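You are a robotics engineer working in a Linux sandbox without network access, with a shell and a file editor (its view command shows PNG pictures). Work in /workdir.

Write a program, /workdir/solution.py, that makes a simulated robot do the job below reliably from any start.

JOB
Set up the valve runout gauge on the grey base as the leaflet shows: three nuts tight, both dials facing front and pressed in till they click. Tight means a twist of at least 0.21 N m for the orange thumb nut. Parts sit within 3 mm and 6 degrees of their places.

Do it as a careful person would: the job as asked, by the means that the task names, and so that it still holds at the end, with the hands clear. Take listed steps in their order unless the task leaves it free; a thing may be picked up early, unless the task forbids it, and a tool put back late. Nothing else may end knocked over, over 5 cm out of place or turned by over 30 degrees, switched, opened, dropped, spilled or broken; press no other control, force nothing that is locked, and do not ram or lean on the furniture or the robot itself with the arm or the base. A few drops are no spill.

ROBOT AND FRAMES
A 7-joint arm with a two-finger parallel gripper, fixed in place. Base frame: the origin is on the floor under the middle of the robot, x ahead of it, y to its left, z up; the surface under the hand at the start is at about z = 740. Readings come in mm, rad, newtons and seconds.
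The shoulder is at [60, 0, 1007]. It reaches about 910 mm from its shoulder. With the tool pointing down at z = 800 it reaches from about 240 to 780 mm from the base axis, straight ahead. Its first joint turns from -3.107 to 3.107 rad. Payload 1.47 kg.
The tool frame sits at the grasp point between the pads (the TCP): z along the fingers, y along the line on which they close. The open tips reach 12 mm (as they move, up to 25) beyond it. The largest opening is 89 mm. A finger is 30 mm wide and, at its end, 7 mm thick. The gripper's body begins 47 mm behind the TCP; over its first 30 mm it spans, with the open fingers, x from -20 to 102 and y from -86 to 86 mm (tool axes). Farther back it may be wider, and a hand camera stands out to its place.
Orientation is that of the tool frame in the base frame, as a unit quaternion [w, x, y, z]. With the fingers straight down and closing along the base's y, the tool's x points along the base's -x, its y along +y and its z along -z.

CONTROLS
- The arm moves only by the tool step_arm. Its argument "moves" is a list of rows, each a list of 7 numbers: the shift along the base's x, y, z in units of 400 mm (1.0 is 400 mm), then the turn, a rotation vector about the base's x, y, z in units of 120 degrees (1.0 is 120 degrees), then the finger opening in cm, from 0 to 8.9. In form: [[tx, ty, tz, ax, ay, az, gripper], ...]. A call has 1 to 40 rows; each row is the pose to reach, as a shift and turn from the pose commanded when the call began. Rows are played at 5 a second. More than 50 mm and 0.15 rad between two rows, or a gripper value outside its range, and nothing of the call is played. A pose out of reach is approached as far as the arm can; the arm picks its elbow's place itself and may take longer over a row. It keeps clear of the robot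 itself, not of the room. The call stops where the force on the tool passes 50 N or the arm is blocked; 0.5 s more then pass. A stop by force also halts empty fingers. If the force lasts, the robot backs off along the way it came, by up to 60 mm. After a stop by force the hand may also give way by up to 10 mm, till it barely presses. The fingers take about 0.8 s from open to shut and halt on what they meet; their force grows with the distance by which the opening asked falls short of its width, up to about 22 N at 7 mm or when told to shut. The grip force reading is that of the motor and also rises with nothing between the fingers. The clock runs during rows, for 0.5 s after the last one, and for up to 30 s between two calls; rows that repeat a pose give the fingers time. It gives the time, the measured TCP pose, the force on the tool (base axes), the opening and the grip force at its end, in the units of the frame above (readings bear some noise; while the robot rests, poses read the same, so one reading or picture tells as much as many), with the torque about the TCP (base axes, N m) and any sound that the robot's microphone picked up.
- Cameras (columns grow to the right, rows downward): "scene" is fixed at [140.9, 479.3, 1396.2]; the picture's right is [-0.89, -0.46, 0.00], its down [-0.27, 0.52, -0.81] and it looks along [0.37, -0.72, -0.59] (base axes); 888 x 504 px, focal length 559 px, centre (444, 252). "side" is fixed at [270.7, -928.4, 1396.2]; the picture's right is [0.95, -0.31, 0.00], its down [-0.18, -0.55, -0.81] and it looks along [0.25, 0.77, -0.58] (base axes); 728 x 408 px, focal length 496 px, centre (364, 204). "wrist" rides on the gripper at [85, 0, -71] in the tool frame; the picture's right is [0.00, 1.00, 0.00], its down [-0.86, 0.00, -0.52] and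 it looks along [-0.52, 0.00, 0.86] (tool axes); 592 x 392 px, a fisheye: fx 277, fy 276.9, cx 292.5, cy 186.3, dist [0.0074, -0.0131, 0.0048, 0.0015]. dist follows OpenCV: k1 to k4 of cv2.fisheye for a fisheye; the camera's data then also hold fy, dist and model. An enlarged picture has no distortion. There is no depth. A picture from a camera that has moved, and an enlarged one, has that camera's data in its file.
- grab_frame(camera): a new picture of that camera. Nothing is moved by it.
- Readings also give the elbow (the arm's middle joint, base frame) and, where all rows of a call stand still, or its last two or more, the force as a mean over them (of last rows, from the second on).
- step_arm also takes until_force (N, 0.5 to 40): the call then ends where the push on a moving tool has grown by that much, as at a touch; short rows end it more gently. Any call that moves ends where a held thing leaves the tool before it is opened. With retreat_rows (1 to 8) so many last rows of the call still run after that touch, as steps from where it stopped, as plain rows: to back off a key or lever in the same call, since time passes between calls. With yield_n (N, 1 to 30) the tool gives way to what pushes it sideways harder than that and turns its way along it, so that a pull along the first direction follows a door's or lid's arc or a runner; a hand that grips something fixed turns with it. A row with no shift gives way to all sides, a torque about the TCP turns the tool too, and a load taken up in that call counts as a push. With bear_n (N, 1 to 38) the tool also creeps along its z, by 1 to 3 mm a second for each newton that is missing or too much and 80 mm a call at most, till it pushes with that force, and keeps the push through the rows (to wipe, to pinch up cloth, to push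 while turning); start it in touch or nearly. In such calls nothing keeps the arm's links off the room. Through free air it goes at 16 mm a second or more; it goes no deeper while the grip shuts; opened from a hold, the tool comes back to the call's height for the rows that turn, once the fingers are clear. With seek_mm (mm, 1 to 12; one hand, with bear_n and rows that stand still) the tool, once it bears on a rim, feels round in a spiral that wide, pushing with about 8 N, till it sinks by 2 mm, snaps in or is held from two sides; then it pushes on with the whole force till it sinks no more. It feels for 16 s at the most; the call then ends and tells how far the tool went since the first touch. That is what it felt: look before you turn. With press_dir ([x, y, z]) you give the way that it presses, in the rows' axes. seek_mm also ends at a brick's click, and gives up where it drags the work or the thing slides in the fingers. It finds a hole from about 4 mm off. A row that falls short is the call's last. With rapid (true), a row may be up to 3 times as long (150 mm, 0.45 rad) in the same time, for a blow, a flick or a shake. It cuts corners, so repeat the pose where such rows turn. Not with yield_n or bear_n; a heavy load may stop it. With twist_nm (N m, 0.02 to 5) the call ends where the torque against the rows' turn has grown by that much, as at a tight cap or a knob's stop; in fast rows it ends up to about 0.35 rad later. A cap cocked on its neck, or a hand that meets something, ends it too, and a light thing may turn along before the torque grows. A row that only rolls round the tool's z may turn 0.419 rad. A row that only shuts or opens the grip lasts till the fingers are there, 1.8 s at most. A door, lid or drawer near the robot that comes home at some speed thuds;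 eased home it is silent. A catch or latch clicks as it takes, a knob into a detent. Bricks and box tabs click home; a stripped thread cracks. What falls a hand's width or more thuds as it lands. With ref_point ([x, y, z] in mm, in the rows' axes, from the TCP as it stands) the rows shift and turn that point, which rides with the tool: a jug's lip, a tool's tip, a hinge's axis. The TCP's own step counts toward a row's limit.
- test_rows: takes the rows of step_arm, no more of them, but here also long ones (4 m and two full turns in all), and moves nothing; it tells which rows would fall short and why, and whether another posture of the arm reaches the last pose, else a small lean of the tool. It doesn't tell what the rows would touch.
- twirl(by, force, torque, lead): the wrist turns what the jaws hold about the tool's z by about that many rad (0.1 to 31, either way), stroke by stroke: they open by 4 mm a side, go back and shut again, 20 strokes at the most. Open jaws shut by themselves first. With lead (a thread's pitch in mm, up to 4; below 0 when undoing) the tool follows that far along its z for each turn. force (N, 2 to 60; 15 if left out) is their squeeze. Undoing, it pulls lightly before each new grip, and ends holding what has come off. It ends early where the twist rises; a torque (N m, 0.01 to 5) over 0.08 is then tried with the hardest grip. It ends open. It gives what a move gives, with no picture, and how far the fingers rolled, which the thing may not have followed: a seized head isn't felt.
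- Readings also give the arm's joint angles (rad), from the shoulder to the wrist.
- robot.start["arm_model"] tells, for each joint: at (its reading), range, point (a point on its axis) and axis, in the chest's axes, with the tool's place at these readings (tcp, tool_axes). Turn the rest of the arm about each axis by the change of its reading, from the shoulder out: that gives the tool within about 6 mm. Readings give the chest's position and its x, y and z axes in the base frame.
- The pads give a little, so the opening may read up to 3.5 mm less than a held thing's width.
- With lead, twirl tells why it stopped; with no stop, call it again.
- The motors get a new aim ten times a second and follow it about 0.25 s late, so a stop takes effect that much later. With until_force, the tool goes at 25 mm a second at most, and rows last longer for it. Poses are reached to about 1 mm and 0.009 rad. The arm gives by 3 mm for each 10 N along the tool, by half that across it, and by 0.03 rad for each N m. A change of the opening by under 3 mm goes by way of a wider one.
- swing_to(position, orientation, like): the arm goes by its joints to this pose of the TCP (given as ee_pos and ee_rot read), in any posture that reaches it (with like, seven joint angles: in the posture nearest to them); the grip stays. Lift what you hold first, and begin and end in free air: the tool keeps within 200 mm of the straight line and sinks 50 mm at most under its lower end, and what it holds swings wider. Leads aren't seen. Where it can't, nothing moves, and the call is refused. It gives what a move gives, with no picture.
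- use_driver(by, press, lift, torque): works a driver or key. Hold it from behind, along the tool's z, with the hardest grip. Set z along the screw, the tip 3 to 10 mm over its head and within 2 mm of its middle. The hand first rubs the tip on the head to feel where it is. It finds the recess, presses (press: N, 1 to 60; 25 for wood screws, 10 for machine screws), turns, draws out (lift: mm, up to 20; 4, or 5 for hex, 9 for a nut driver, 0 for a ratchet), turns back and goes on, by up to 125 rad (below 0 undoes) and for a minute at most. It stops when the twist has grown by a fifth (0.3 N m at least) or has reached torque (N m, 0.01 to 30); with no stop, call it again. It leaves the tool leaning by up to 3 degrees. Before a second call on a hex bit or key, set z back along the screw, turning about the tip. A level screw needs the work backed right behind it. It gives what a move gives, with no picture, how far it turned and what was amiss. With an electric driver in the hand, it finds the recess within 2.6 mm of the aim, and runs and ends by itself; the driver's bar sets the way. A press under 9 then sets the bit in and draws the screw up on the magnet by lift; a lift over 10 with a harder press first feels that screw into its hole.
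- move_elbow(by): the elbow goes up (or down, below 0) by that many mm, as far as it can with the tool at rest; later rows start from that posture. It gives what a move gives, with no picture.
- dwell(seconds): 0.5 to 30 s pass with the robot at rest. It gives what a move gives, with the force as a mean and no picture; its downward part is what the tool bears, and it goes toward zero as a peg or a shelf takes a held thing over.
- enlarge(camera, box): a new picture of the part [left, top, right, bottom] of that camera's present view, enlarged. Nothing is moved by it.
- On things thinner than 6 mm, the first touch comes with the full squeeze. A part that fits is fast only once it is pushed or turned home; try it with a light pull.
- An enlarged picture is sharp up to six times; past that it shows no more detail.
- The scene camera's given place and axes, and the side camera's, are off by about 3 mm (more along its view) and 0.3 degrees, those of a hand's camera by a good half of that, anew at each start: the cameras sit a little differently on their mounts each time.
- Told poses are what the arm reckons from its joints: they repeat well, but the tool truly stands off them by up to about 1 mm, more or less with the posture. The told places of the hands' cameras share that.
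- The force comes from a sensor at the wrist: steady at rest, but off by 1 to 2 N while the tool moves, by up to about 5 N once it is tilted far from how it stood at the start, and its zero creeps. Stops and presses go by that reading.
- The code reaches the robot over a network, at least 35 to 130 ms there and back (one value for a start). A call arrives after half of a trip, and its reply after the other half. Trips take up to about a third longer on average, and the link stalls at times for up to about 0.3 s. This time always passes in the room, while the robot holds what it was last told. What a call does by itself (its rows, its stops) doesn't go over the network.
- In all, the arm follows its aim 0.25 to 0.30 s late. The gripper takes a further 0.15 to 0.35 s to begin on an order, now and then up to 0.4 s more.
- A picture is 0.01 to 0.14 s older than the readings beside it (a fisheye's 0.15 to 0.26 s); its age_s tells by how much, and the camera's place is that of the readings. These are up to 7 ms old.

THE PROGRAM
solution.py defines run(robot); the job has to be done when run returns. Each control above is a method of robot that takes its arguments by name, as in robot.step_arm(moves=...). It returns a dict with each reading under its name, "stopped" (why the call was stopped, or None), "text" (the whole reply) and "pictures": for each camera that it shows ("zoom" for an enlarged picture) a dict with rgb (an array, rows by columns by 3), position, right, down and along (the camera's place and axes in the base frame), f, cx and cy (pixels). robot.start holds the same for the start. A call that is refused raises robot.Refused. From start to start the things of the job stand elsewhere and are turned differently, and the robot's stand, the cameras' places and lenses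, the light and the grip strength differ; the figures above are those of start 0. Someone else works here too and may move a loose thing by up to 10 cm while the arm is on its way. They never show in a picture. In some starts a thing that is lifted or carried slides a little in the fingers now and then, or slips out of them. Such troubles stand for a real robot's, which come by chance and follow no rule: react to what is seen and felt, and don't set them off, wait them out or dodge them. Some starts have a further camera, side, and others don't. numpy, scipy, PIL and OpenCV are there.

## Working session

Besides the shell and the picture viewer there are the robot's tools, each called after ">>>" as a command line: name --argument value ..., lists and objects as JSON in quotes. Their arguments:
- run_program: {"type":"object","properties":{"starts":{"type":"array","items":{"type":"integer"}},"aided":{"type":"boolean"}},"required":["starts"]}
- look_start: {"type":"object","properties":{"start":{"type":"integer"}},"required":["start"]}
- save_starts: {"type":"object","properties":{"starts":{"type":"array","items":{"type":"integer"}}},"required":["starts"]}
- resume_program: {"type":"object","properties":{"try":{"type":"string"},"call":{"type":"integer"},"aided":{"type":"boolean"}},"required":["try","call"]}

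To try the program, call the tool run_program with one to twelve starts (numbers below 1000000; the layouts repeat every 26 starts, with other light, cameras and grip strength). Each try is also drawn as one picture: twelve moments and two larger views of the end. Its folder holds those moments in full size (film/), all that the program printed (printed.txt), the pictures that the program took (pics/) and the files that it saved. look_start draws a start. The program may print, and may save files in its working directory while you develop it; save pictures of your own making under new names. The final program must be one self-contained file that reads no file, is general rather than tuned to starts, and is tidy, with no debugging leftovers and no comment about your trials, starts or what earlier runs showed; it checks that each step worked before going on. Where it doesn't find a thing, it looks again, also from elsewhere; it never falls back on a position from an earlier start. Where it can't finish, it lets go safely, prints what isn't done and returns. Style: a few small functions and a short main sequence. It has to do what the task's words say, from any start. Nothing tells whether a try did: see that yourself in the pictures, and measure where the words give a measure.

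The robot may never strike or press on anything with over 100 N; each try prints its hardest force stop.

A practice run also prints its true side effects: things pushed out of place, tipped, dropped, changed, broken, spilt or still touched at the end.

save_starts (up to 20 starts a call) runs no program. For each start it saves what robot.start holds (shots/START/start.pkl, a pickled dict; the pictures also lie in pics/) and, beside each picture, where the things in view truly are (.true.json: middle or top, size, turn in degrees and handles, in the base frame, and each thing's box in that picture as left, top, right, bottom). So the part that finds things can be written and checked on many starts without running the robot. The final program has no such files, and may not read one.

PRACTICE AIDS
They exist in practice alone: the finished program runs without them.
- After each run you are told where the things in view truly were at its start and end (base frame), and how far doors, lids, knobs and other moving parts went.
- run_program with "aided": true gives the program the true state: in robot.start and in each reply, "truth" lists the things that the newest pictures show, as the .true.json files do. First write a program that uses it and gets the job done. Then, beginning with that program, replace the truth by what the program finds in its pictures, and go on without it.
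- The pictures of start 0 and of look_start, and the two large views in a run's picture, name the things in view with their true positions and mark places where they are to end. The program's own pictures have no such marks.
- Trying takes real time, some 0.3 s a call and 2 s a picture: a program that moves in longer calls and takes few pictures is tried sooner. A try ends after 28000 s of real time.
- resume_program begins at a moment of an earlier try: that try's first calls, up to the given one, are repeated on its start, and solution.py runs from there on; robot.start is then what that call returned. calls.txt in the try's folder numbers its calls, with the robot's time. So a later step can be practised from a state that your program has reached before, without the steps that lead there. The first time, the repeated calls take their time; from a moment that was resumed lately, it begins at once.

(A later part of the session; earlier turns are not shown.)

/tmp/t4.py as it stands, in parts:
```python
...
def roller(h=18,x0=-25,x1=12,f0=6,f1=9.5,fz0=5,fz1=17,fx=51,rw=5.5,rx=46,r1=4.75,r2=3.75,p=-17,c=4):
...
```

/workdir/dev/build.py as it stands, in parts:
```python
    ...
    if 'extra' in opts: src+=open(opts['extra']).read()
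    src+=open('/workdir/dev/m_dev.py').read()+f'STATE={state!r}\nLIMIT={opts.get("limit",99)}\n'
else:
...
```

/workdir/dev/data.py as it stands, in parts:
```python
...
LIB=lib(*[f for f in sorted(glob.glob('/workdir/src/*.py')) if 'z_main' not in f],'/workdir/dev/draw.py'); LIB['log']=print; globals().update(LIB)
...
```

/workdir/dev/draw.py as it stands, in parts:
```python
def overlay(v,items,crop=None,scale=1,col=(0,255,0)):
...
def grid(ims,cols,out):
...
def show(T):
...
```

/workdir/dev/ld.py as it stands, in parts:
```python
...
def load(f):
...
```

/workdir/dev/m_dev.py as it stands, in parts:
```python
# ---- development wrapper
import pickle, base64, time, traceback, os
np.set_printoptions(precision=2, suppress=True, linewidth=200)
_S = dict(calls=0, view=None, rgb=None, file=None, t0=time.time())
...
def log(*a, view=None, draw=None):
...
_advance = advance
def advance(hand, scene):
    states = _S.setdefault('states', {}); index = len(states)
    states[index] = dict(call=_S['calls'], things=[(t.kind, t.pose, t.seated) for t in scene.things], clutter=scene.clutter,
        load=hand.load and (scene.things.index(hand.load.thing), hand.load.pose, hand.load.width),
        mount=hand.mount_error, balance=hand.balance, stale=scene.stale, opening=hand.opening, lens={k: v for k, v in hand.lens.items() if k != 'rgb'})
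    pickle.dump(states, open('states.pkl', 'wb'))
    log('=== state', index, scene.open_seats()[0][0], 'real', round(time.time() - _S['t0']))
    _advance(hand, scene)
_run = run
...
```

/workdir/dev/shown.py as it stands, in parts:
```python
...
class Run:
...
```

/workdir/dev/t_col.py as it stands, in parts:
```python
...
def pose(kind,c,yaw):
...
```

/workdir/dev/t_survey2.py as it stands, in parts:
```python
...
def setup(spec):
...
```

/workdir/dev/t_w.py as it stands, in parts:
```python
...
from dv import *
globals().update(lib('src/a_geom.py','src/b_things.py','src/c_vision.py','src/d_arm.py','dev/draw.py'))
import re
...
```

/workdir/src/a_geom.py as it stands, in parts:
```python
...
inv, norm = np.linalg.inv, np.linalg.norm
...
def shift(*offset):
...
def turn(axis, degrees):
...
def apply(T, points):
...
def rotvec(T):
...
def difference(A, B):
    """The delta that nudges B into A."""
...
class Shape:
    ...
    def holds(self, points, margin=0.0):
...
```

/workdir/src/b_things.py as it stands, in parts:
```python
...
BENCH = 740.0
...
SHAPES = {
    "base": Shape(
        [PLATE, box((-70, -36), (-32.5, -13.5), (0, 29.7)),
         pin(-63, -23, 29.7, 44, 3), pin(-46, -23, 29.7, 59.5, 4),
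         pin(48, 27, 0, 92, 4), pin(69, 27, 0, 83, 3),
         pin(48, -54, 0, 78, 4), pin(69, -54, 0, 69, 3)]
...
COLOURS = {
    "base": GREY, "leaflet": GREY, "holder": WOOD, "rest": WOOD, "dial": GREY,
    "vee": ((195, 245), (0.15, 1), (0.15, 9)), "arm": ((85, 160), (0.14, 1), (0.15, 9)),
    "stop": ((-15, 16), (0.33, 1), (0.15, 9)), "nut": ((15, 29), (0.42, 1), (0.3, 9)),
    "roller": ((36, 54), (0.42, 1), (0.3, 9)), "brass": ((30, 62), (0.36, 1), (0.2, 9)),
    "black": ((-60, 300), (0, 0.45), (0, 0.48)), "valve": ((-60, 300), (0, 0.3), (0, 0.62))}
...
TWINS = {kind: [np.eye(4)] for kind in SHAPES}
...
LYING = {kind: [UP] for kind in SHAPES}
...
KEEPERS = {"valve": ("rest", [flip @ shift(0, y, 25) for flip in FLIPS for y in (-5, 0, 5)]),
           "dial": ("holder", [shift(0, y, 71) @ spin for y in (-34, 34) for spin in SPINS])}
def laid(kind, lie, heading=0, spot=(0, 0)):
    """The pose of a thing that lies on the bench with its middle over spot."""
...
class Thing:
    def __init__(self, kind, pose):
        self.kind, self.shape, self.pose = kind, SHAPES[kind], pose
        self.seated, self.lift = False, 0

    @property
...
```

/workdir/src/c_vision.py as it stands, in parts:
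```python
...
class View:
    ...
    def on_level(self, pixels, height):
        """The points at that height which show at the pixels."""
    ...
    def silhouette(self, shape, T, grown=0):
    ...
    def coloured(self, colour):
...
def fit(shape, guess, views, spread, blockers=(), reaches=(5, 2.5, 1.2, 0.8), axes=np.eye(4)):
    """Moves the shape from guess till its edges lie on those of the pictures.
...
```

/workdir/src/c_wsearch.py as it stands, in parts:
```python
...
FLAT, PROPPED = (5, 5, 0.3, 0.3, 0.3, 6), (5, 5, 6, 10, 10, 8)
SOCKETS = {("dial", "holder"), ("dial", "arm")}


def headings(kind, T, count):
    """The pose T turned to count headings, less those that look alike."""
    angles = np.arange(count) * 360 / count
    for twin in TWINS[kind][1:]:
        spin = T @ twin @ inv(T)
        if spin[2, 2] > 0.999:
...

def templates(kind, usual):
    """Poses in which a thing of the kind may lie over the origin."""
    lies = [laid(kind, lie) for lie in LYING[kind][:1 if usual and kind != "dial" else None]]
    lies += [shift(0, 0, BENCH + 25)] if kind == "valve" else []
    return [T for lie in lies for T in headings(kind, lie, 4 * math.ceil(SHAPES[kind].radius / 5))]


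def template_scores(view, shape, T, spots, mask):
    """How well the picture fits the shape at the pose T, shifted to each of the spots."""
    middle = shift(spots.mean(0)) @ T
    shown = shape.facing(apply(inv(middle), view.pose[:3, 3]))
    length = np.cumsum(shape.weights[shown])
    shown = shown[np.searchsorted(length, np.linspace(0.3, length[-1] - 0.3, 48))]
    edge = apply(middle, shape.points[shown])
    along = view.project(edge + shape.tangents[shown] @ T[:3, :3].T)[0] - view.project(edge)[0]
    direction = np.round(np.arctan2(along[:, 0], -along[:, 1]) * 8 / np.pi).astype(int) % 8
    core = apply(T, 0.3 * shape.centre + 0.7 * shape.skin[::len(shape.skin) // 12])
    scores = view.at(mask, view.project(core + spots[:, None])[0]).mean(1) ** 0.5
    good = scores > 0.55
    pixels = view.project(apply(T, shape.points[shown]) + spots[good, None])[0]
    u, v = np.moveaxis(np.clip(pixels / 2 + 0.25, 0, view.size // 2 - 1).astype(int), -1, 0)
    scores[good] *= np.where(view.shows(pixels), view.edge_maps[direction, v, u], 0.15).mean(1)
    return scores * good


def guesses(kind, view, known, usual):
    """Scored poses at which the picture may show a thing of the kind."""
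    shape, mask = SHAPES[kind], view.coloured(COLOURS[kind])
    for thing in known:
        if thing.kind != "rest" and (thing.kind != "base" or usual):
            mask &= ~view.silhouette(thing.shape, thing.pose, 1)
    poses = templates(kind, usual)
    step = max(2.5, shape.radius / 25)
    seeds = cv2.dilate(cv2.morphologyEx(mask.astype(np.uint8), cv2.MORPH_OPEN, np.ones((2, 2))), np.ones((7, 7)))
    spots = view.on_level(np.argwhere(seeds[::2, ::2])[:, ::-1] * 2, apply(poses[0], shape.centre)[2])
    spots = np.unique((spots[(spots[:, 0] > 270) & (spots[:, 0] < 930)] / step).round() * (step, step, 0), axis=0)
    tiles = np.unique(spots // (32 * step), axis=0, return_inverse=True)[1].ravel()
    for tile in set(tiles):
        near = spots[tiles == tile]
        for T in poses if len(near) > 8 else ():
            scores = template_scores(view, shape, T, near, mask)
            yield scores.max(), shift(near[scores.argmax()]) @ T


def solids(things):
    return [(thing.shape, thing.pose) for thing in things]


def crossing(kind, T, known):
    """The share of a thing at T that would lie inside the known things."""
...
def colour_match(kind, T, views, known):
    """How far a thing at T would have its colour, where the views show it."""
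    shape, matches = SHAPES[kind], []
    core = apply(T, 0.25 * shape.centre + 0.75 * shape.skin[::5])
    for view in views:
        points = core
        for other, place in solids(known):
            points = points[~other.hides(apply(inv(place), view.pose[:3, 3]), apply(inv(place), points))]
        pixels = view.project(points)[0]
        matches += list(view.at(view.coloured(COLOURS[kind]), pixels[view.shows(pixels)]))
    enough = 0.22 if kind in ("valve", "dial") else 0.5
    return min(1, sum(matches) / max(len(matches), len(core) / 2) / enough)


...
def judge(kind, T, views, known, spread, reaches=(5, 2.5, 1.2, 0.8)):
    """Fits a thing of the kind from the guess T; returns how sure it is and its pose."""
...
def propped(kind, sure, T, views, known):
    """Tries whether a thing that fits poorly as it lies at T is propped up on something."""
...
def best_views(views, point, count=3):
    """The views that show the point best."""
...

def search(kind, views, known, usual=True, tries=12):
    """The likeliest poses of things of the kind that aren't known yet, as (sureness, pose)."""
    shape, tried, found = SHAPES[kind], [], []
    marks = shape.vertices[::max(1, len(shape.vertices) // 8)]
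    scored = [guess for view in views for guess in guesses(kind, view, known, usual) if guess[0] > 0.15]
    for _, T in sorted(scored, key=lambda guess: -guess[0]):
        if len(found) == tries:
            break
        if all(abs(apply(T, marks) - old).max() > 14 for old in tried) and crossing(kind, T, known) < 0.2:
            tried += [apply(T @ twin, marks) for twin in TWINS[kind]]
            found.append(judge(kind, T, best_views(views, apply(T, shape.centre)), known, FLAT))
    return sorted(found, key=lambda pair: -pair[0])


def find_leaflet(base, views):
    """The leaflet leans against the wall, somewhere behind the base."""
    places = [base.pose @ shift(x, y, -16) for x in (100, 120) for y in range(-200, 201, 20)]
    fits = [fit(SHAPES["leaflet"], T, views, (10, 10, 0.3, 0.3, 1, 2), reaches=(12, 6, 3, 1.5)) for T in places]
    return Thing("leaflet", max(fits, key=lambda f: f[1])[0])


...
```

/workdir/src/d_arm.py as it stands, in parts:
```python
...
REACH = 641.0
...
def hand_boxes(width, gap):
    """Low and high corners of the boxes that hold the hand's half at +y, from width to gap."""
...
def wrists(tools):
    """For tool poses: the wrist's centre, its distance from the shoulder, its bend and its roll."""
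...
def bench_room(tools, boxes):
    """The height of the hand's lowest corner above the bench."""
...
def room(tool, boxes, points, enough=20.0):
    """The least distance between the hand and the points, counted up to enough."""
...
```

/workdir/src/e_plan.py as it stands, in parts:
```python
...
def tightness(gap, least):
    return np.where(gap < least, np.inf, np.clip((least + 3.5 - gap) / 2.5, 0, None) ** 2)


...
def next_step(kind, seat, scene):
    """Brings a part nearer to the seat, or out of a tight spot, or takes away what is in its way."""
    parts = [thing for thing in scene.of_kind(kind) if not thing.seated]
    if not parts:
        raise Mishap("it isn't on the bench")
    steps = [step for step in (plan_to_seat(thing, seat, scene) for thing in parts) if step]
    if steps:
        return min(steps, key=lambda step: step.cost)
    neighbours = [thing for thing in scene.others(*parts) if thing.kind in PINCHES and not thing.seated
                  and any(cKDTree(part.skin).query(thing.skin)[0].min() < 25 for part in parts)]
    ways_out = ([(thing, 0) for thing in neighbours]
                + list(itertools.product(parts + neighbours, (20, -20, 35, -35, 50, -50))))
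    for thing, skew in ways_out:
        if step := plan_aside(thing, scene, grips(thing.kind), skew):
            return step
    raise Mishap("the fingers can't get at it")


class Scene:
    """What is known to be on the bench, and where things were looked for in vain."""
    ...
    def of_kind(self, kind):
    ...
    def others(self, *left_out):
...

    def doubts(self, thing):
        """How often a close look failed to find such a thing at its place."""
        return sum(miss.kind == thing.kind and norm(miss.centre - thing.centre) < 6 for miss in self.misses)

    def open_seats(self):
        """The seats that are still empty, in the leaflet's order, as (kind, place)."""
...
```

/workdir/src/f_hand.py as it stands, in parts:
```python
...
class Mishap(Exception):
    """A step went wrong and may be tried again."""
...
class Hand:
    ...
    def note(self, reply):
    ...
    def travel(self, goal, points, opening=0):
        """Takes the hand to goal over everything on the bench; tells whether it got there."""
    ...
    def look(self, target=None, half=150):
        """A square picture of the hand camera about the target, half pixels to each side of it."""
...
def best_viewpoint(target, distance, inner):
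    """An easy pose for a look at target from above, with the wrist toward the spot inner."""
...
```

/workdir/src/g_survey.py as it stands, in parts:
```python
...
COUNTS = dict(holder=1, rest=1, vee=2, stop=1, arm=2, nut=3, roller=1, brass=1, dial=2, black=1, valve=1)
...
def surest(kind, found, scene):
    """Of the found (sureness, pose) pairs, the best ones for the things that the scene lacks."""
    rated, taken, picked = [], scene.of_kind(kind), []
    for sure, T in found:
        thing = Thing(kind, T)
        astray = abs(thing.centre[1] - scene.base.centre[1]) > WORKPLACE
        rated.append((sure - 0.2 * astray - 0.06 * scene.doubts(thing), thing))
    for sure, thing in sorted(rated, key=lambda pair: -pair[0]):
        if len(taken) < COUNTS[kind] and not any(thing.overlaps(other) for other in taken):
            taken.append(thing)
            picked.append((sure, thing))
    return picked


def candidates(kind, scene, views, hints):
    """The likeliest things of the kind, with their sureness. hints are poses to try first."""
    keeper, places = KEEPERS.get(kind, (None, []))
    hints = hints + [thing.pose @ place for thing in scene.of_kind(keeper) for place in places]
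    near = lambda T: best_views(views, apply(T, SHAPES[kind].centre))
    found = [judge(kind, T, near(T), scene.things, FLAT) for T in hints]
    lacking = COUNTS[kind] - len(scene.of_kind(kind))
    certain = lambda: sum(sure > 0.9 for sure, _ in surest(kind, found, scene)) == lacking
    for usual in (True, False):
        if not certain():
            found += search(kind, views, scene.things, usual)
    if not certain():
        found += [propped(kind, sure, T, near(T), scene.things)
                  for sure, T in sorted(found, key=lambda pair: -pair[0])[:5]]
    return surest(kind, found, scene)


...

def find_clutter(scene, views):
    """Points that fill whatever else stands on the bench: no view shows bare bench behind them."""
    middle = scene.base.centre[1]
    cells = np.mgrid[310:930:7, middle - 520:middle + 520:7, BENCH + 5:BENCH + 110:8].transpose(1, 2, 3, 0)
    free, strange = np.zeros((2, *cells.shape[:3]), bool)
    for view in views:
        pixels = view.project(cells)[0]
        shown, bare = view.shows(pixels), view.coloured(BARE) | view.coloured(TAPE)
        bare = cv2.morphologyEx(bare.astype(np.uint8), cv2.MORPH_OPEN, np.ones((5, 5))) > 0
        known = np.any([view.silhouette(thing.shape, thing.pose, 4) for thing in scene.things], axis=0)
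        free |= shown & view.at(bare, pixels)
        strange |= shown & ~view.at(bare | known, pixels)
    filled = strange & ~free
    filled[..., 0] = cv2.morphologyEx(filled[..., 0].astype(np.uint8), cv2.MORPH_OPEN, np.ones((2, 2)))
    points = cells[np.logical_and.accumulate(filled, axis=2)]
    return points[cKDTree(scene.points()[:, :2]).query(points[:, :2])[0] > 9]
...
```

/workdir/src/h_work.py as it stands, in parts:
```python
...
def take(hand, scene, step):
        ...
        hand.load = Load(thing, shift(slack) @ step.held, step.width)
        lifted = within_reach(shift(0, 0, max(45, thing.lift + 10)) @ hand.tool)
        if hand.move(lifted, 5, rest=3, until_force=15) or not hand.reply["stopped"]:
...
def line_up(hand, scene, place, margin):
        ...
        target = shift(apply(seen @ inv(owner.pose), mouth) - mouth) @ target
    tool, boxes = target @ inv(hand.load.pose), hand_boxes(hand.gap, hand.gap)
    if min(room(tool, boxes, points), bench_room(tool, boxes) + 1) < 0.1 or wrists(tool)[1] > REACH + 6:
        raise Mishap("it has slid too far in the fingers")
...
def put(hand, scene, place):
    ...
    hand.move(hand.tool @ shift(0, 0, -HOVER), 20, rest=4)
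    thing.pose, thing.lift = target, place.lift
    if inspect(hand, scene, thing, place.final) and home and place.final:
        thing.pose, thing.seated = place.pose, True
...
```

```bash
cd /workdir && cat dev/t_plan.py; cat dev/t_survey2.py; cat dev/dv.py | head -40; ls dev
```

```text
from data import *
scenes=pickle.load(open('/workdir/dev/scenes.pkl','rb'))
verbose=len(sys.argv)==2
def log(*a):
    if verbose: print('   ',*a)
LIB['log']=log
for k in map(int,sys.argv[1:]):
    things=[Thing(*x) for x in scenes[k]]; scene=Scene(things[0]); scene.things=things; t0=time.time(); out=f'{k}: '
    for kind,at,lift in SEATS:
        seat=Place(scene.base.pose@shift(at),scene.base,lift,True); out+=kind
        for n in range(5):
            t=time.time()
            try: p=next_step(kind,seat,scene)
            except Mishap: out+=' NONE'; p=None; break
            thing=p.thing; thing.pose=p.place.pose
            out+=' '+('' if thing.kind==kind else thing.kind)+'%.0f'%(p.cost-4)+('' if p.place.final else 'H' if p.place.owner else 'P')+('skew' if p.opening>p.width+10.5 else '')+('(%.0fs)'%(time.time()-t) if time.time()-t>8 else '')
            if p.place.final: break
        if p is None: thing=[t for t in scene.of_kind(kind) if not t.seated][0]
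        thing.pose=seat.pose; thing.seated=True; out+='|'
    print(out,round(time.time()-t0),flush=True)
# t_survey2.py run:first:last:state kinds... : candidates in the survey views of a run
from shown import *
LIB['log']=lambda *a: None
def setup(spec):
    name,a,b,st=spec.split(':'); r=Run(name); S=pickle.load(open(r.f+'/states.pkl','rb'))[int(st)]
    things=[Thing(k,T) for k,T,_ in S['things']]
    for t,s in zip(things,S['things']): t.seated=s[2]
    scene=Scene(things[0]); scene.things=things
    return r,scene,[r.view(c) for c in sorted(r.V) if int(a)<=c<=int(b)]
if __name__=='__main__':
  ims=[]
  for spec in sys.argv[2:]:
    r,scene,vs=setup(spec); kind=sys.argv[1]; t0=time.time()
    scene.things=[t for t in scene.things if t.kind!=kind or t.seated]
    LIB['COUNTS'][kind]=len(scene.of_kind(kind))+3
    for s,t in candidates(kind,scene,vs,[]):
        print(spec,'%.2f'%s,t.centre.round(),t.pose[2,:3].round(2))
        v=best_views(vs,t.centre,1)[0]; im=overlay(v,[(t.shape,t.pose)],crop=(370,370),scale=1.6); cv2.putText(im,'%.2f'%s,(5,20),0,0.7,(255,255,255),2); ims.append(im)
    print(round(time.time()-t0))
  grid(ims,min(len(ims),4),'/tmp/a.png')
import sys,glob,json,time,pickle
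sys.path.insert(0,'/workdir/dev')
from ld import load
def lib(*names):
    g={}
    exec(''.join(open(f).read() for f in names),g); return g
brief.py
build.py
data.py
draw.py
dv.py
held.pkl
ld.py
lib0.py
lib1.py
m_dev.py
m_gather.py
mk_held.py
mkscenes.py
mont.py
opt.py
scenes.pkl
shapes0.py
shown.py
t_c.py
t_cal.py
t_clut.py
t_col.py
t_conf.py
t_dbg.py
t_hand.py
t_held.py
t_held2.py
t_hub.py
t_leaf.py
t_mount.py
t_plan.py
t_search.py
t_show.py
t_show2.py
t_survey.py
t_survey2.py
t_v.py
t_valve.py
t_valve2.py
t_w.py
```

```bash
cd /workdir/dev && S=700 python3 shown.py 016_start1 147 175
```

```text
(no output)
```

View /tmp/a.png

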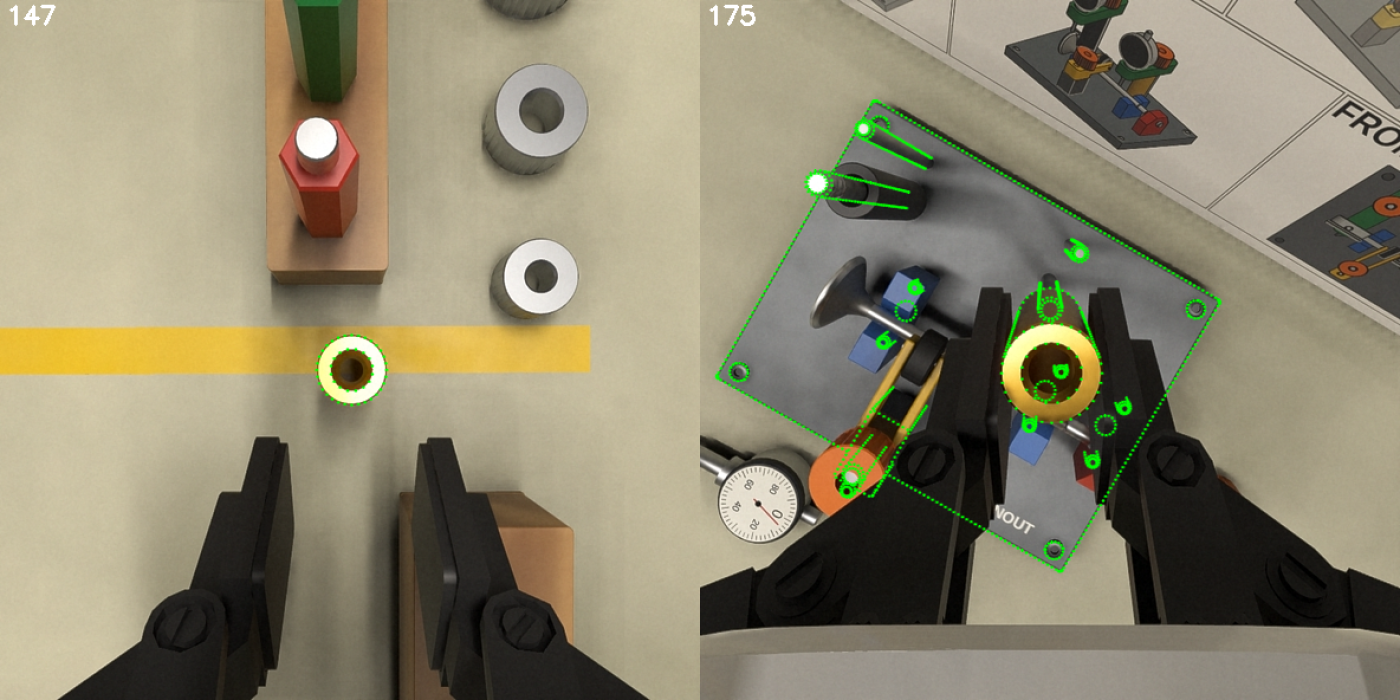

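```bash
cd /workdir/dev && cat data.py | head -40; cat > t_room.py <<'E'
from shown import *
LIB['log']=lambda *a: print(*a)
r=Run('016_start1'); S=pickle.load(open(r.f+'/states.pkl','rb'))[9]
things=[Thing(k,T) for k,T,_ in S['things']]
for t,s in zip(things,S['things']): t.seated=s[2]
scene=Scene(things[0]); scene.things=things; scene.clutter=S['clutter']
thing=things[S['load'][0]]; held=S['load'][1]
seat=scene.open_seats()[0][1]
view=r.V[175]; pose=view['draw'][0][2]
target=seat.pose.copy(); 
best=min((seat.pose@tw for tw in TWINS['brass']),key=lambda T: norm(rotvec(T@inv(pose))))
tool=best@inv(held)
print(tool.round(2), wrists(tool)[1])
boxes=hand_boxes(19.5,19.5)
for t in scene.others(thing):
    for i,b in enumerate(boxes):
        d=room(tool,b[None],t.skin)
        if d<5: print(t.kind,i,b.round(),round(d,2))
E
python3 t_room.py
```

```text
import sys; sys.path.insert(0,'/workdir/dev')
from dv import *
import os
LIB=lib(*[f for f in sorted(glob.glob('/workdir/src/*.py')) if 'z_main' not in f],'/workdir/dev/draw.py'); LIB['log']=print; globals().update(LIB)
NAMES={'blue vee block':'vee','red end stop':'stop','master valve':'valve','yellow roller arm':'roller','tall black spacer':'black','short brass spacer':'brass','green dial arm':'arm','dial indicator':'dial','orange thumb nut':'nut','dial holder':'holder','valve rest':'rest'}
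LEAF={0:(886,-145,0),1:(891,-131,-1),2:(885,-40,-2),3:(880,-178,1),4:(875,-150,-1),5:(875,-65,1),6:(882,-99,-2),7:(881,-105,-2),8:(892,-10,0),9:(884,-82,-2),10:(892,90,0),11:(888,99,1),12:(888,-66,-1)}
REST={0:(735,-6,-7),1:(654,125,-17),2:(631,154,-11),3:(703,90,0),4:(703,90,0),5:(703,140,0),6:(679,172,16),7:(721,95,14),8:(741,201,0),9:(660,129,16),10:(693,310,29),11:(687,276,-4),12:(656,227,-24)}
def folder(k): return glob.glob(f'/workdir/runs/00[89]_start{k}')[0]
def mkview(f,gap=89,mount=np.eye(4),balance=None,tool=None):
    p=load(f); t=shift(p['position']); t[:3,:3]=Rotation.from_matrix(np.column_stack([p[k] for k in ('right','down','along')])).as_matrix()
    v=View(p,t@inv(CAMERA) if tool is None else tool,gap,mount,balance); v.rgb=p['rgb']; return v
def views(k,mount=np.eye(4)):
    fs=sorted(glob.glob(folder(k)+'/pics/*zoom.png')); v0=mkview(fs[0],mount=mount)
    return [v0]+[mkview(f,mount=mount,balance=v0.balance) for f in fs[1:]]
def base_guess(k):
    l=[l for l in open(folder(k)+'/log.txt') if l.startswith('base')][0]
    return shift(np.array(l[l.index('[')+1:l.index(']')].split(),float))
def truth(k):
    out={}
    for c in ('scene','side','wrist'):
        f=f'/workdir/shots/{k}/pics/000_{c}.true.json'
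        if os.path.exists(f):
            for t in json.load(open(f))['things']:
                if t['name'] in NAMES: out[NAMES[t['name']],tuple(t['centre'])]=t
    return [(k_,np.array(c),t['yaw']+90,t['tilt']) for (k_,c),t in out.items()]
def calibrated(k):
    vs=views(k); base=Thing('base',base_guess(k)); M=calibrate(base,vs[1:])
    for v in vs: v.pose=v.told@M
    return vs,base,M
[[ 7.5000e-01  5.0000e-01  4.3000e-01  7.1631e+02]
 [ 4.3000e-01 -8.7000e-01  2.4000e-01 -1.3463e+02]
 [ 4.9000e-01  0.0000e+00 -8.7000e-01  7.9924e+02]
 [ 0.0000e+00  0.0000e+00  0.0000e+00  1.0000e+00]] 512.3481733359703
base 0 [[-16.  10. -14.]
 [ 16.  17.  25.]] 0.0
```

```bash
cd /workdir/dev && python3 - <<'E'
from shown import *
r=Run('016_start2'); print(sorted(r.V)[:45])
E
S=500 python3 shown.py 016_start2 71 73 75 78 90 92
```

```text
[3, 5, 9, 11, 14, 18, 20, 22, 25, 27, 29, 31, 33, 39, 41, 43, 45, 48, 52, 54, 56, 58, 62, 67, 69, 71, 73, 76, 78, 80, 82, 84, 86, 88, 90, 92, 94, 96, 98, 100, 102, 104, 106, 109, 113]Traceback (most recent call last):
  File "/workdir/dev/shown.py", line 16, in <module>
    c=int(a); v=r.view(c); items=[(SHAPES[k],T) for _,k,T in r.V[c]['draw']]
                ~~~~~~^^^
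  File "/workdir/dev/shown.py", line 11, in view
    V=s.V[c]; v=mkview(s.pics[c],V['gap'],balance=V['balance'],tool=V['tool']); v.pose=V['pose']; return v
      ~~~^^^
KeyError: 75
```

```bash
cd /workdir/dev && S=500 python3 shown.py 016_start2 69 71 73 78 90 96
```

```text
(no output)
```

View /tmp/a.png

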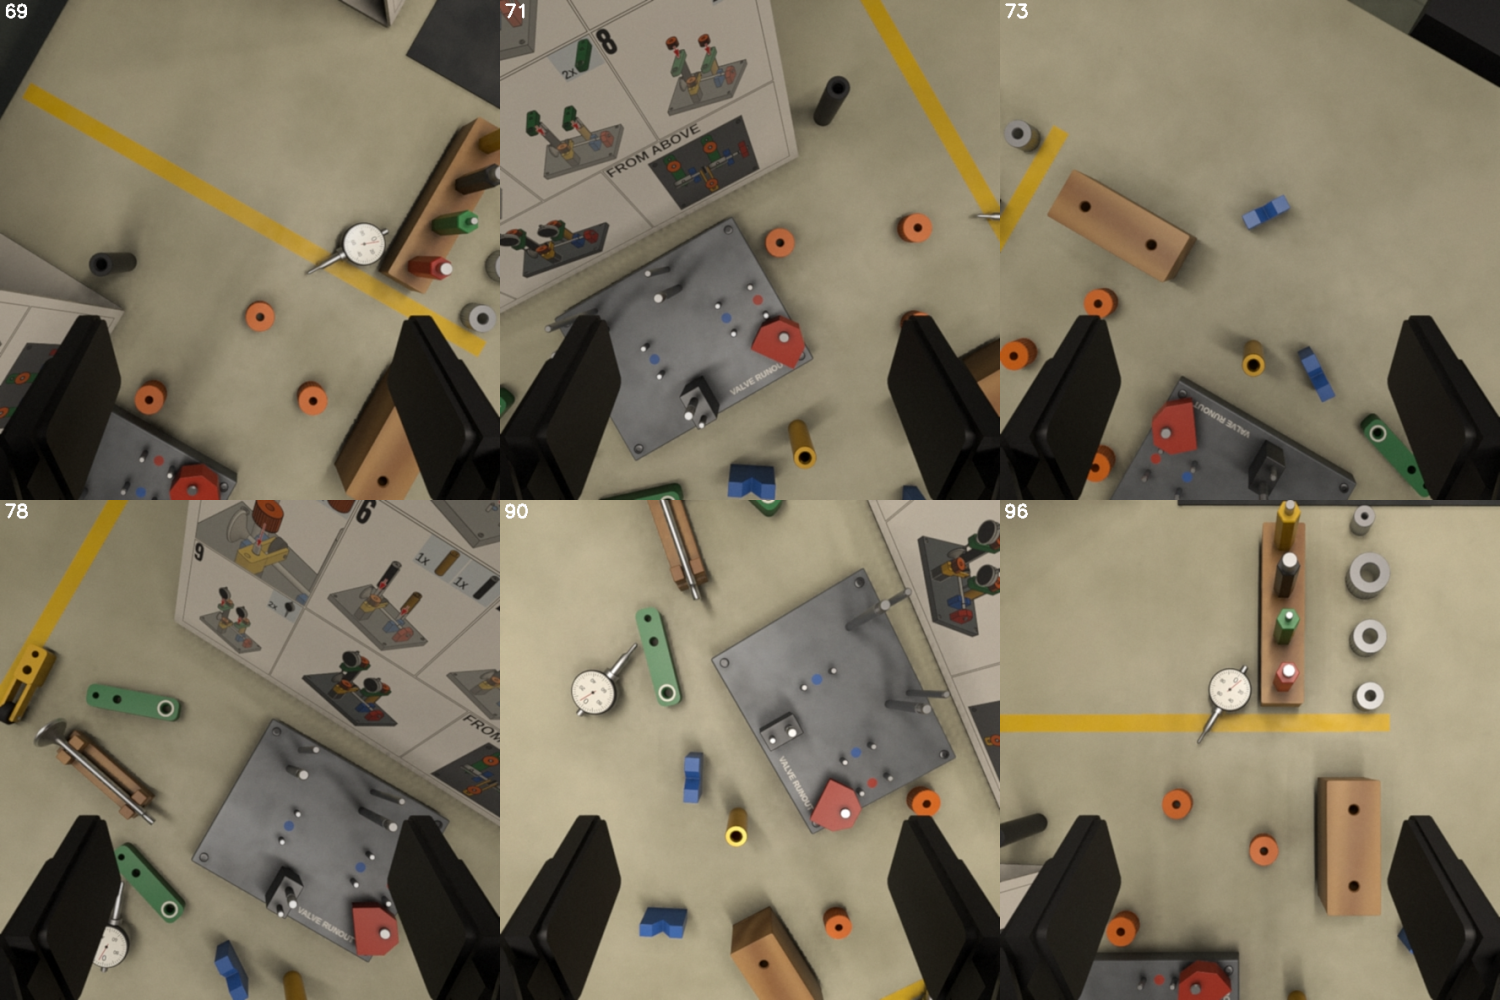

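```bash
cd /workdir && cp -r src /workdir/dev/src_016 && python3 - <<'E'
import re
def sub(f,a,b,n=1):
    s=open(f).read(); assert s.count(a)>=1,(f,a); open(f,'w').write(s.replace(a,b) if n==0 else s.replace(a,b,n))
f='src/c_wsearch.py'
s=open(f).read()
a=s.index('def templates('); b=s.index('def template_scores')
s=s[:a]+'''def any_lies(kind):
    """Turns that bring each side and each corner of a thing to the top."""
    lies = []
    for pitch, spin in itertools.product(range(-90, 91, 30), range(0, 360, 30)):
        lie = turn(X, pitch) @ turn(Y, spin)
        if all((lie @ twin)[2] @ old[2] < 0.92 for old in lies for twin in TWINS[kind]):
            lies.append(lie)
    return lies


def templates(kind, manner):
    """Poses in which a thing of the kind may lie over the origin."""
    if manner == ANYHOW:
        lies = [shift(0, 0, BENCH + 30) @ lie @ shift(-SHAPES[kind].centre) for lie in any_lies(kind)]
    else:
        lies = [laid(kind, lie) for lie in LYING[kind][:1 if manner == USUAL and kind != "dial" else None]]
        lies += [shift(0, 0, BENCH + 25)] if kind == "valve" else []
    return [T for lie in lies for T in headings(kind, lie, 4 * math.ceil(SHAPES[kind].radius / 5))]


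'''+s[b:]
a=s.index('def guesses('); b=s.index('def solids')
s=s[:a]+'''def unexplained(kind, view, known, manner):
    """The pixels that have the kind's colour, less those of the known things."""
    mask = view.coloured(COLOURS[kind])
    for thing in known:
        if thing.kind != "rest" and (thing.kind != "base" or manner == USUAL):
            mask &= ~view.silhouette(thing.shape, thing.pose, 1)
    return mask


def guesses(shape, poses, view, mask):
    """Scored poses, shifted over the bench, at which the picture may show the shape."""
    step = max(2.5, shape.radius / 25)
    seeds = cv2.morphologyEx(mask.astype(np.uint8), cv2.MORPH_OPEN, np.ones((2, 2)))
    seeds = np.argwhere(cv2.dilate(seeds, np.ones((7, 7)))[::2, ::2])[:, ::-1] * 2
    spots = view.on_level(seeds, apply(poses[0], shape.centre)[2])
    spots = spots[(spots[:, 0] > 270) & (spots[:, 0] < 930)]
    spots = np.unique((spots / step).round() * (step, step, 0), axis=0)
    tiles = np.unique(spots // (32 * step), axis=0, return_inverse=True)[1].ravel()
    for tile in set(tiles):
        near = spots[tiles == tile]
        for T in poses if len(near) > 8 else ():
            scores = template_scores(view, shape, T, near, mask)
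            if scores.max() > 0.15:
                yield scores.max(), shift(near[scores.argmax()]) @ T


def along_sight(shape, T, view, masks):
    """Slides a guess along the view's line of sight to where the other views bear it out best."""
    centre = apply(T, shape.centre)
    ray = view.pose[:3, 3] - centre
    spots = np.outer(np.arange(-27, 90, 3), ray / ray[2])
    scores = np.mean([template_scores(other, shape, T, spots, masks[other])
                      for other in {view, *best_views(masks, centre, 4)}], axis=0)
    return scores.max(), shift(spots[scores.argmax()]) @ T


'''+s[b:]
a=s.index('def search('); b=s.index('def find_leaflet')
s=s[:a]+'''def search(kind, views, known, manner=USUAL):
    """Fits of things of the kind that aren't known yet, as (sureness, pose), the best first."""
    shape, poses, scored, tried, found = SHAPES[kind], templates(kind, manner), [], [], []
    masks = {view: unexplained(kind, view, known, manner) for view in views}
    for view in views:
        best = ranked(guesses(shape, poses, view, masks[view]))
        scored += [along_sight(shape, T, view, masks) for _, T in best[:60]] if manner == ANYHOW else best
    marks = shape.vertices[::max(1, len(shape.vertices) // 8)]
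    for _, T in ranked(scored):
        if len(found) == 12:
            break
        if all(abs(apply(T, marks) - old).max() > 14 for old in tried) and crossing(kind, T, known) < 0.2:
            tried += [apply(T @ twin, marks) for twin in TWINS[kind]]
            near = best_views(views, apply(T, shape.centre))
            if manner == ANYHOW:
                T = fit(shape, T, near, PROPPED, solids(known), (8, 5, 3))[0]
            found.append(judge(kind, T, near, known, PROPPED if manner == ANYHOW else FLAT))
    return ranked(found)


'''+s[b:]
s=s.replace('''SOCKETS = {("dial", "holder"), ("dial", "arm")}
''','''SOCKETS = {("dial", "holder"), ("dial", "arm")}
# How a thing is taken to lie: as it is laid out, on any of its sides, or as it may have fallen.
USUAL, ANY_SIDE, ANYHOW = range(3)


def ranked(pairs):
    return sorted(pairs, key=lambda pair: -pair[0])
''')
s=s.replace('enough = 0.22 if kind in ("valve", "dial") else 0.5','enough = 0.22 if kind in ("valve", "dial", "brass") else 0.5')
open(f,'w').write(s)
f='src/g_survey.py'
sub(f,'for sure, thing in sorted(rated, key=lambda pair: -pair[0]):','for sure, thing in ranked(rated):')
s=open(f).read()
a=s.index('def candidates('); b=s.index('def find_clutter')
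s=s[:a]+'''def candidates(kind, scene, views, hints, manners):
    """The likeliest things of the kind, with their sureness. hints are poses to try first."""
    keeper, places = KEEPERS.get(kind, (None, []))
    hints = hints + [thing.pose @ place for thing in scene.of_kind(keeper) for place in places]
    near = lambda T: best_views(views, apply(T, SHAPES[kind].centre))
    found = [judge(kind, T, near(T), scene.things, FLAT) for T in hints]
    lacking = COUNTS[kind] - len(scene.of_kind(kind))
    certain = lambda: sum(sure > 0.9 for sure, _ in surest(kind, found, scene)) == lacking
    for manner in manners:
        if not certain():
            found += search(kind, views, scene.things, manner)
        if not certain() and manner != USUAL:
            found += [propped(kind, sure, T, near(T), scene.things) for sure, T in ranked(found)[:5]]
    return surest(kind, found, scene)


def add_missing(scene, views, hints, manners, least):
    """Adds to the scene what it lacks and the views show."""
    for kind, count in COUNTS.items():
        if len(scene.of_kind(kind)) < count:
            poses = [thing.pose for thing in hints if thing.kind == kind]
            for sure, thing in candidates(kind, scene, views, poses, manners):
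                log("found" if sure > least else "cand", kind, sure, thing.pose)  # DEV
                if sure > least:
                    scene.things.append(thing)


'''+s[b:]
open(f,'w').write(s)
E
cat > dev/t_tumble.py <<'E'
# t_tumble.py kind run:first:last:state ... : ANYHOW search in the survey views of a run
from t_survey2 import *
ims=[]
for spec in sys.argv[2:]:
  for kind in sys.argv[1].split(','):
    r,scene,vs=setup(spec); t0=time.time()
    scene.things=[t for t in scene.things if t.kind!=kind or t.seated]
    found=search(kind,vs,scene.things,ANYHOW)
    for s,T in found[:int(os.environ.get('N',4))]:
        t=Thing(kind,T); print(spec,kind,'%.2f'%s,t.centre.round(),t.pose[2,:3].round(2))
        v=best_views(vs,t.centre,1)[0]; im=overlay(v,[(t.shape,t.pose)],crop=(370,370),scale=2); cv2.putText(im,'%.2f'%s,(5,20),0,0.7,(255,255,255),2); ims.append(im)
    print(round(time.time()-t0),'s')
grid(ims,min(len(ims),4),'/tmp/a.png')
E
cd dev && python3 t_tumble.py stop,dial 016_start2:67:82:3
```

```text
016_start2:67:82:3 stop 0.98 [ 637. -141.  767.] [-0.01 -0.98  0.2 ]
016_start2:67:82:3 stop 0.78 [493. 492. 767.] [ 0.87 -0.49  0.1 ]
016_start2:67:82:3 stop 0.40 [492. 444. 753.] [ 0.93 -0.36  0.03]
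016_start2:67:82:3 stop 0.25 [493. 447. 747.] [ 0.06 -0.34 -0.94]
8 s
016_start2:67:82:3 dial 0.90 [506.  75. 750.] [-1.   -0.06 -0.03]
016_start2:67:82:3 dial 0.90 [506.  75. 750.] [-1.   -0.05 -0.03]
016_start2:67:82:3 dial 0.89 [ 619. -406.  749.] [-1.   -0.07 -0.04]
016_start2:67:82:3 dial 0.84 [506.  75. 751.] [-0.99 -0.01 -0.12]
238 s
```

View /tmp/a.png

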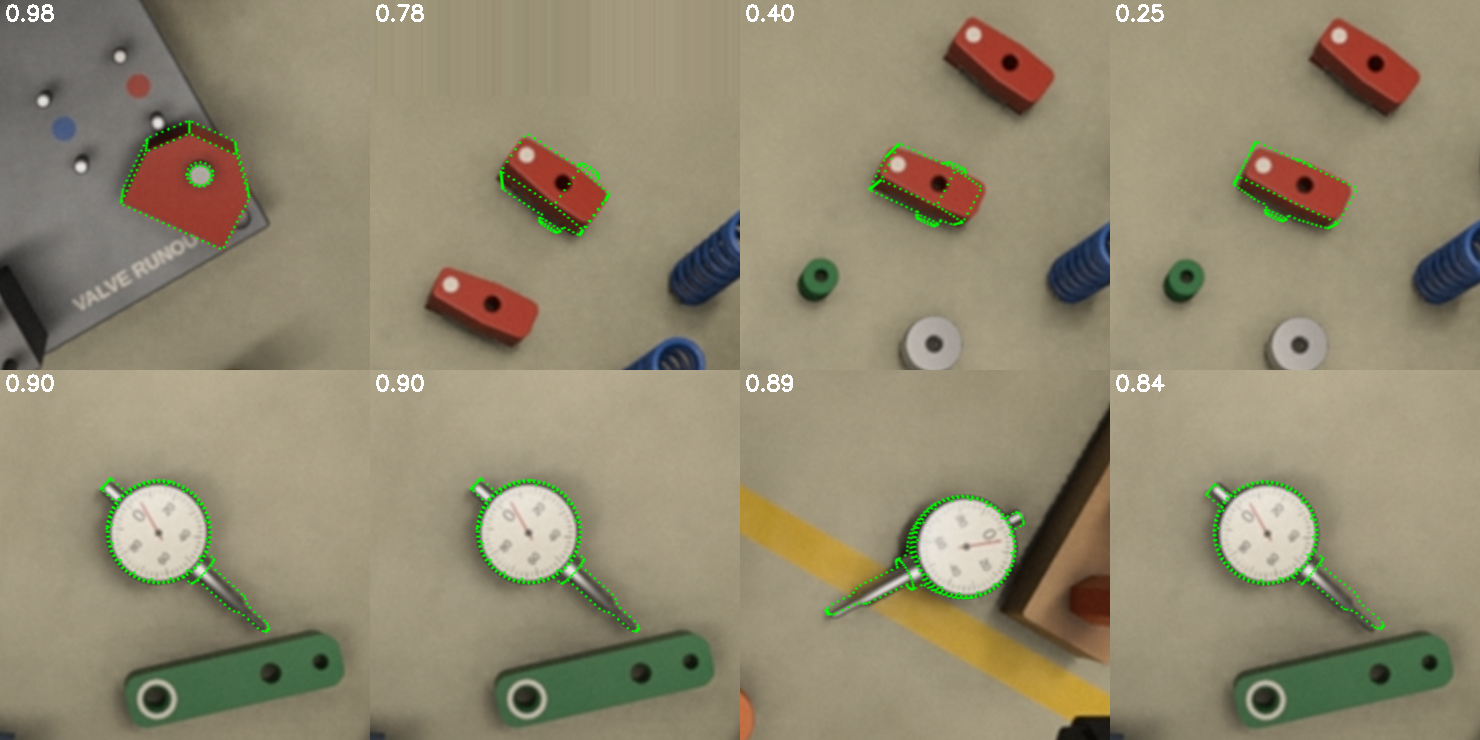

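```bash
cd /workdir && cat > dev/sub.py <<'E'
def sub(f,a,b):
    f='/workdir/src/'+f; s=open(f).read(); assert s.count(a)==1,(f,a,s.count(a)); open(f,'w').write(s.replace(a,b))
def between(f,a,b,new):
    f='/workdir/src/'+f; s=open(f).read(); i=s.index(a); j=s.index(b,i) if b else len(s); open(f,'w').write(s[:i]+new+s[j:])
E
cd dev && python3 - <<'E'
from sub import *
f='c_wsearch.py'
between(f,'def guesses(','def along_sight','''def tiles(shape, height, view, mask):
    """Spots of the bench over which the shape's middle may be, in groups that lie close together."""
    step = max(2.5, shape.radius / 25)
    seeds = cv2.morphologyEx(mask.astype(np.uint8), cv2.MORPH_OPEN, np.ones((2, 2)))
    spots = view.on_level(np.argwhere(cv2.dilate(seeds, np.ones((7, 7)))[::2, ::2])[:, ::-1] * 2, height)
    spots = spots[(spots[:, 0] > 270) & (spots[:, 0] < 930)]
    spots = np.unique((spots / step).round() * (step, step, 0), axis=0)
    groups = np.unique(spots // (32 * step), axis=0, return_inverse=True)[1].ravel()
    return [spots[groups == group] for group in set(groups) if sum(groups == group) > 8]


def best_spot(shape, T, spots, masks):
    """The best score of the shape at T shifted to one of the spots, and that pose."""
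    scores = np.mean([template_scores(view, shape, T, spots, masks[view]) for view in masks], axis=0)
    return scores.max(), shift(spots[scores.argmax()]) @ T


def guesses(kind, masks, manner):
    """Scored poses at which the views, with their masks, may show a thing of the kind."""
    shape, poses = SHAPES[kind], templates(kind, manner)
    height = apply(poses[0], shape.centre)[2]
    for view, mask in masks.items():
        for spots in tiles(shape, height, view, mask):
            near = best_views(masks, spots.mean(0) + height * Z, 4)
            flat = (best_spot(shape, T, spots, {view: mask}) for T in poses)
            if manner != ANYHOW:
                yield from flat
            elif len(near) > 1 and view in near[-2:]:
                for _, T in ranked(flat)[:25]:
                    sight = view.pose[:3, 3] - apply(T, shape.centre)
                    line_of_sight = np.outer(np.arange(-27, 90, 3), sight / sight[2])
                    yield best_spot(shape, T, line_of_sight, {other: masks[other] for other in near})


''')
between(f,'def along_sight','def solids','')
between(f,'def search(','def find_leaflet','''def search(kind, views, known, manner=USUAL):
    """Fits of things of the kind that aren't known yet, as (sureness, pose), the best first."""
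    shape, tried, found = SHAPES[kind], [], []
    marks = shape.vertices[::max(1, len(shape.vertices) // 8)]
    masks = {view: unexplained(kind, view, known, manner) for view in views}
    for score, T in ranked(guesses(kind, masks, manner)):
        if len(found) == 12 or score < 0.15:
            break
        if all(abs(apply(T, marks) - old).max() > 14 for old in tried) and crossing(kind, T, known) < 0.2:
            tried += [apply(T @ twin, marks) for twin in TWINS[kind]]
            near = best_views(views, apply(T, shape.centre))
            if manner == ANYHOW:
                T = fit(shape, T, near, PROPPED, solids(known), (8, 5, 3))[0]
            found.append(judge(kind, T, near, known, PROPPED if manner == ANYHOW else FLAT))
    return ranked(found)


''')
f='g_survey.py'
between(f,'def survey(',None,'''def mark_seated(scene, before):
    """Notes the parts that have fallen into their seats, and a valve that has stayed in its own."""
    for kind, seat in scene.open_seats():
        if kind not in ("nut", "dial", "valve") or any(old.kind == kind and old.seated for old in before):
            for thing in scene.of_kind(kind):
                if cKDTree(apply(seat.pose, thing.shape.skin)).query(thing.skin)[0].max() < 3.5:
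                    thing.pose, thing.seated = seat.pose, True


def survey(hand, scene):
    """Finds anew all that lies loose, the valve too till the roller holds it down."""
    points, middle, views = scene.points(), scene.base.centre[1], []
    clamped = any(roller.seated for roller in scene.of_kind("roller"))
    loose = [thing for thing in scene.things
             if thing.kind in COUNTS and (not thing.seated or thing.kind == "valve" and not clamped)]
    scene.things, scene.clutter = scene.others(*loose), np.zeros((0, 3))
    hints = loose + [Thing(kind, seat.pose) for kind, seat in scene.open_seats()[:1]]
    for spots, manners, least in ROUNDS:
        for x, y in spots + RANDOM.uniform(-20, 20, 2):
            hand.travel(best_viewpoint((x, middle + y, BENCH), 370, (500, middle)), points, 89)
            views.append(hand.look())
        if not scene.of_kind("leaflet"):
            scene.things.append(find_leaflet(scene.base, views))
            log("leaflet", scene.things[-1].pose)  # DEV
        add_missing(scene, views, hints, manners, least)
        if all(len(scene.of_kind(kind)) == count for kind, count in COUNTS.items()):
            break
    mark_seated(scene, loose)
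    scene.clutter = find_clutter(scene, views)
    log("clutter", len(scene.clutter))  # DEV
''')
between(f,'# Two rounds','\n\ndef find_base','''# The rounds of a survey: the spots to look at (x, and y from the base's middle), how things are
# taken to lie, and how sure a find has to be. The spots differ a little from survey to survey.
ROUNDS = [
    ([(460, -300), (700, -300), (720, -100), (460, -100), (460, 100), (720, 100), (700, 300), (460, 300)],
     (USUAL, ANY_SIDE), 0.75),
    ([(380, 200), (590, 300), (780, 200), (590, 0), (380, 0), (380, -200), (590, -300), (780, -200)],
     (USUAL, ANY_SIDE, ANYHOW), 0.58)]
RANDOM = np.random.default_rng(0)
''')
E
python3 t_tumble.py stop,dial 016_start2:67:98:3
```

```text
016_start2:67:98:3 stop 0.97 [ 637. -141.  767.] [-0.01 -0.98  0.22]
016_start2:67:98:3 stop 0.97 [ 637. -141.  767.] [-0.01 -0.98  0.22]
016_start2:67:98:3 stop 0.10 [494. 449. 745.] [-0.06 -0.35 -0.93]
016_start2:67:98:3 stop -0.00 [493. 448. 746.] [-0.08 -0.36  0.93]
6 s
016_start2:67:98:3 dial 0.93 [507.  73. 750.] [-1.    0.09 -0.02]
016_start2:67:98:3 dial 0.90 [506.  74. 750.] [-1.   -0.08 -0.03]
016_start2:67:98:3 dial 0.90 [ 619. -406.  748.] [-0.99  0.1   0.07]
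016_start2:67:98:3 dial 0.73 [506.  74. 745.] [-0.98 -0.02  0.18]
176 s
```

```bash
cd /workdir/dev && python3 - <<'E'
from sub import *
sub('g_survey.py','if cKDTree(apply(seat.pose, thing.shape.skin)).query(thing.skin)[0].max() < 3.5:','if thing.shape.holds(apply(inv(seat.pose), thing.skin), 2.5).all():')
sub('b_things.py','''        self.kind, self.shape, self.pose = kind, SHAPES[kind], pose
        self.seated, self.lift = False, 0
''','''        self.kind, self.shape, self.pose, self.seated = kind, SHAPES[kind], pose, False
''')
sub('h_work.py','max(45, thing.lift + 10)','48')
sub('h_work.py','    thing.pose, thing.lift = target, place.lift\n','    thing.pose = target\n')
sub('h_work.py','tool, boxes = target @ inv(hand.load.pose), hand_boxes(hand.gap, hand.gap)\n    if min(room(tool, boxes, points), bench_room(tool, boxes) + 1) < 0.1 or wrists(tool)[1] > REACH + 6:',
 'tool, boxes = target @ inv(hand.load.pose), hand_boxes(hand.gap, hand.gap) + [[1], [-1]]\n    if min(room(tool, boxes, points), bench_room(tool, boxes)) < 0.1 or wrists(tool)[1] > REACH + 6:')
sub('e_plan.py','np.clip((least + 3.5 - gap) / 2.5, 0, None) ** 2','np.clip((least + 3.5 - gap) / 1.9, 0, None) ** 2')
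sub('e_plan.py','        return min(steps, key=lambda step: step.cost)','        return min(steps, key=lambda step: (not scene.on_base(step.thing), step.cost))')
sub('e_plan.py','''    def doubts(self''','''    def on_base(self, thing):
        below = apply(inv(self.base.pose), [thing.centre]) * (1, 1, 0) - 8 * Z
        return self.base.shape.holds(below, 10).any()

    def doubts(self''')
E
cat > x_drop.py <<'E'


# ---- dev: lets go of parts on the way to their seats
import resource
_line_up, _dropped, _rng = line_up, set(), np.random.default_rng()
_DROP = [0.5]
def line_up(hand, scene, place, margin):
    key = len(scene.open_seats())
    if place.final and key not in _dropped:
        _dropped.add(key)
        if _rng.random() < _DROP[0]:
            play = hand.play
            def leaky(poses, rest=0, **k):
                if rest != 4: return play(poses, rest, **k)
                poses = list(poses)
                if len(poses) > 36: play(poses[:-30]); poses = poses[-30:]
                cut = max(0, len(poses) - int(_rng.integers(3, 9))); poses += poses[-1:] * 3
                scale = np.repeat([400, math.radians(120)], 3); w = hand.load.width
                rows = [[*map(float, difference(T, hand.tool) / scale), 0 if i < cut else (w + 14) / 10] for i, T in enumerate(poses)]
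                hand.load = None; del hand.play
                hand.note(hand.robot.step_arm(moves=rows)); hand.opening = w + 14
                raise Mishap('DROPPED ON PURPOSE')
            hand.play = leaky
    return _line_up(hand, scene, place, margin)
E
python3 - <<'E'
s=open('/workdir/dev/m_dev.py').read()
s=s.replace("import pickle, base64, time, traceback, os","import pickle, base64, time, traceback, os, resource")
s=s.replace("'real', round(time.time() - _S['t0']))\n    _advance(hand, scene)","""'real', round(time.time() - _S['t0']), 'MB', resource.getrusage(0).ru_maxrss // 1000)
    try: _advance(hand, scene); _S['lost'] = 0
    except Mishap as m:
        _S['lost'] = _S.get('lost', 0) + ("on the bench" in str(m) or "get at it" in str(m))
        if _S['lost'] > 1: log('MISHAP', m); raise RuntimeError('given up')
        raise""")
open('/workdir/dev/m_dev.py','w').write(s)
E
time python3 t_plan.py 0 2 5 6 9 2>&1 | cut -c1-400
```

```text
0: stop 2|vee 2|vee 1|valve 2|roller 2|nut 4|black 7|brass 4|arm 2|arm 2|nut 14P 4|nut 14P 3|dial 7|dial 16H 1| 11
2: stop 2|vee 2|vee 2|valve 2|roller 2|nut 3|black 4|brass 3|arm 2|arm 3|nut 3|nut 3|dial 8|dial 8| 3
5: stop 2|vee 2|vee 1|valve 19P 3|roller 2|nut 3|black 4|brass 3|arm 2|arm 2|nut 4|nut 12P 3|dial 7|dial 13| 4
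6: stop 2|vee 2|vee 2|valve 2|roller 2|nut 3|black 4|brass 3|arm 2|arm 2|nut 3|nut 3|dial 7|dial 9| 4
9: stop 2|vee 2|vee 1|valve 2|roller 2|nut 3|black 4|brass 4|arm 2|arm 3|nut 3|nut 4|dial 7|dial 7| 3
real	0m26.785s
user	0m25.681s
sys	0m0.561s
```

```bash
cd /workdir && dev/build.py dev; free -m
```

```text
               total        used        free      shared  buff/cache   available
Mem:            3984         371        3548          13         289        3613
Swap:              0           0           0
```

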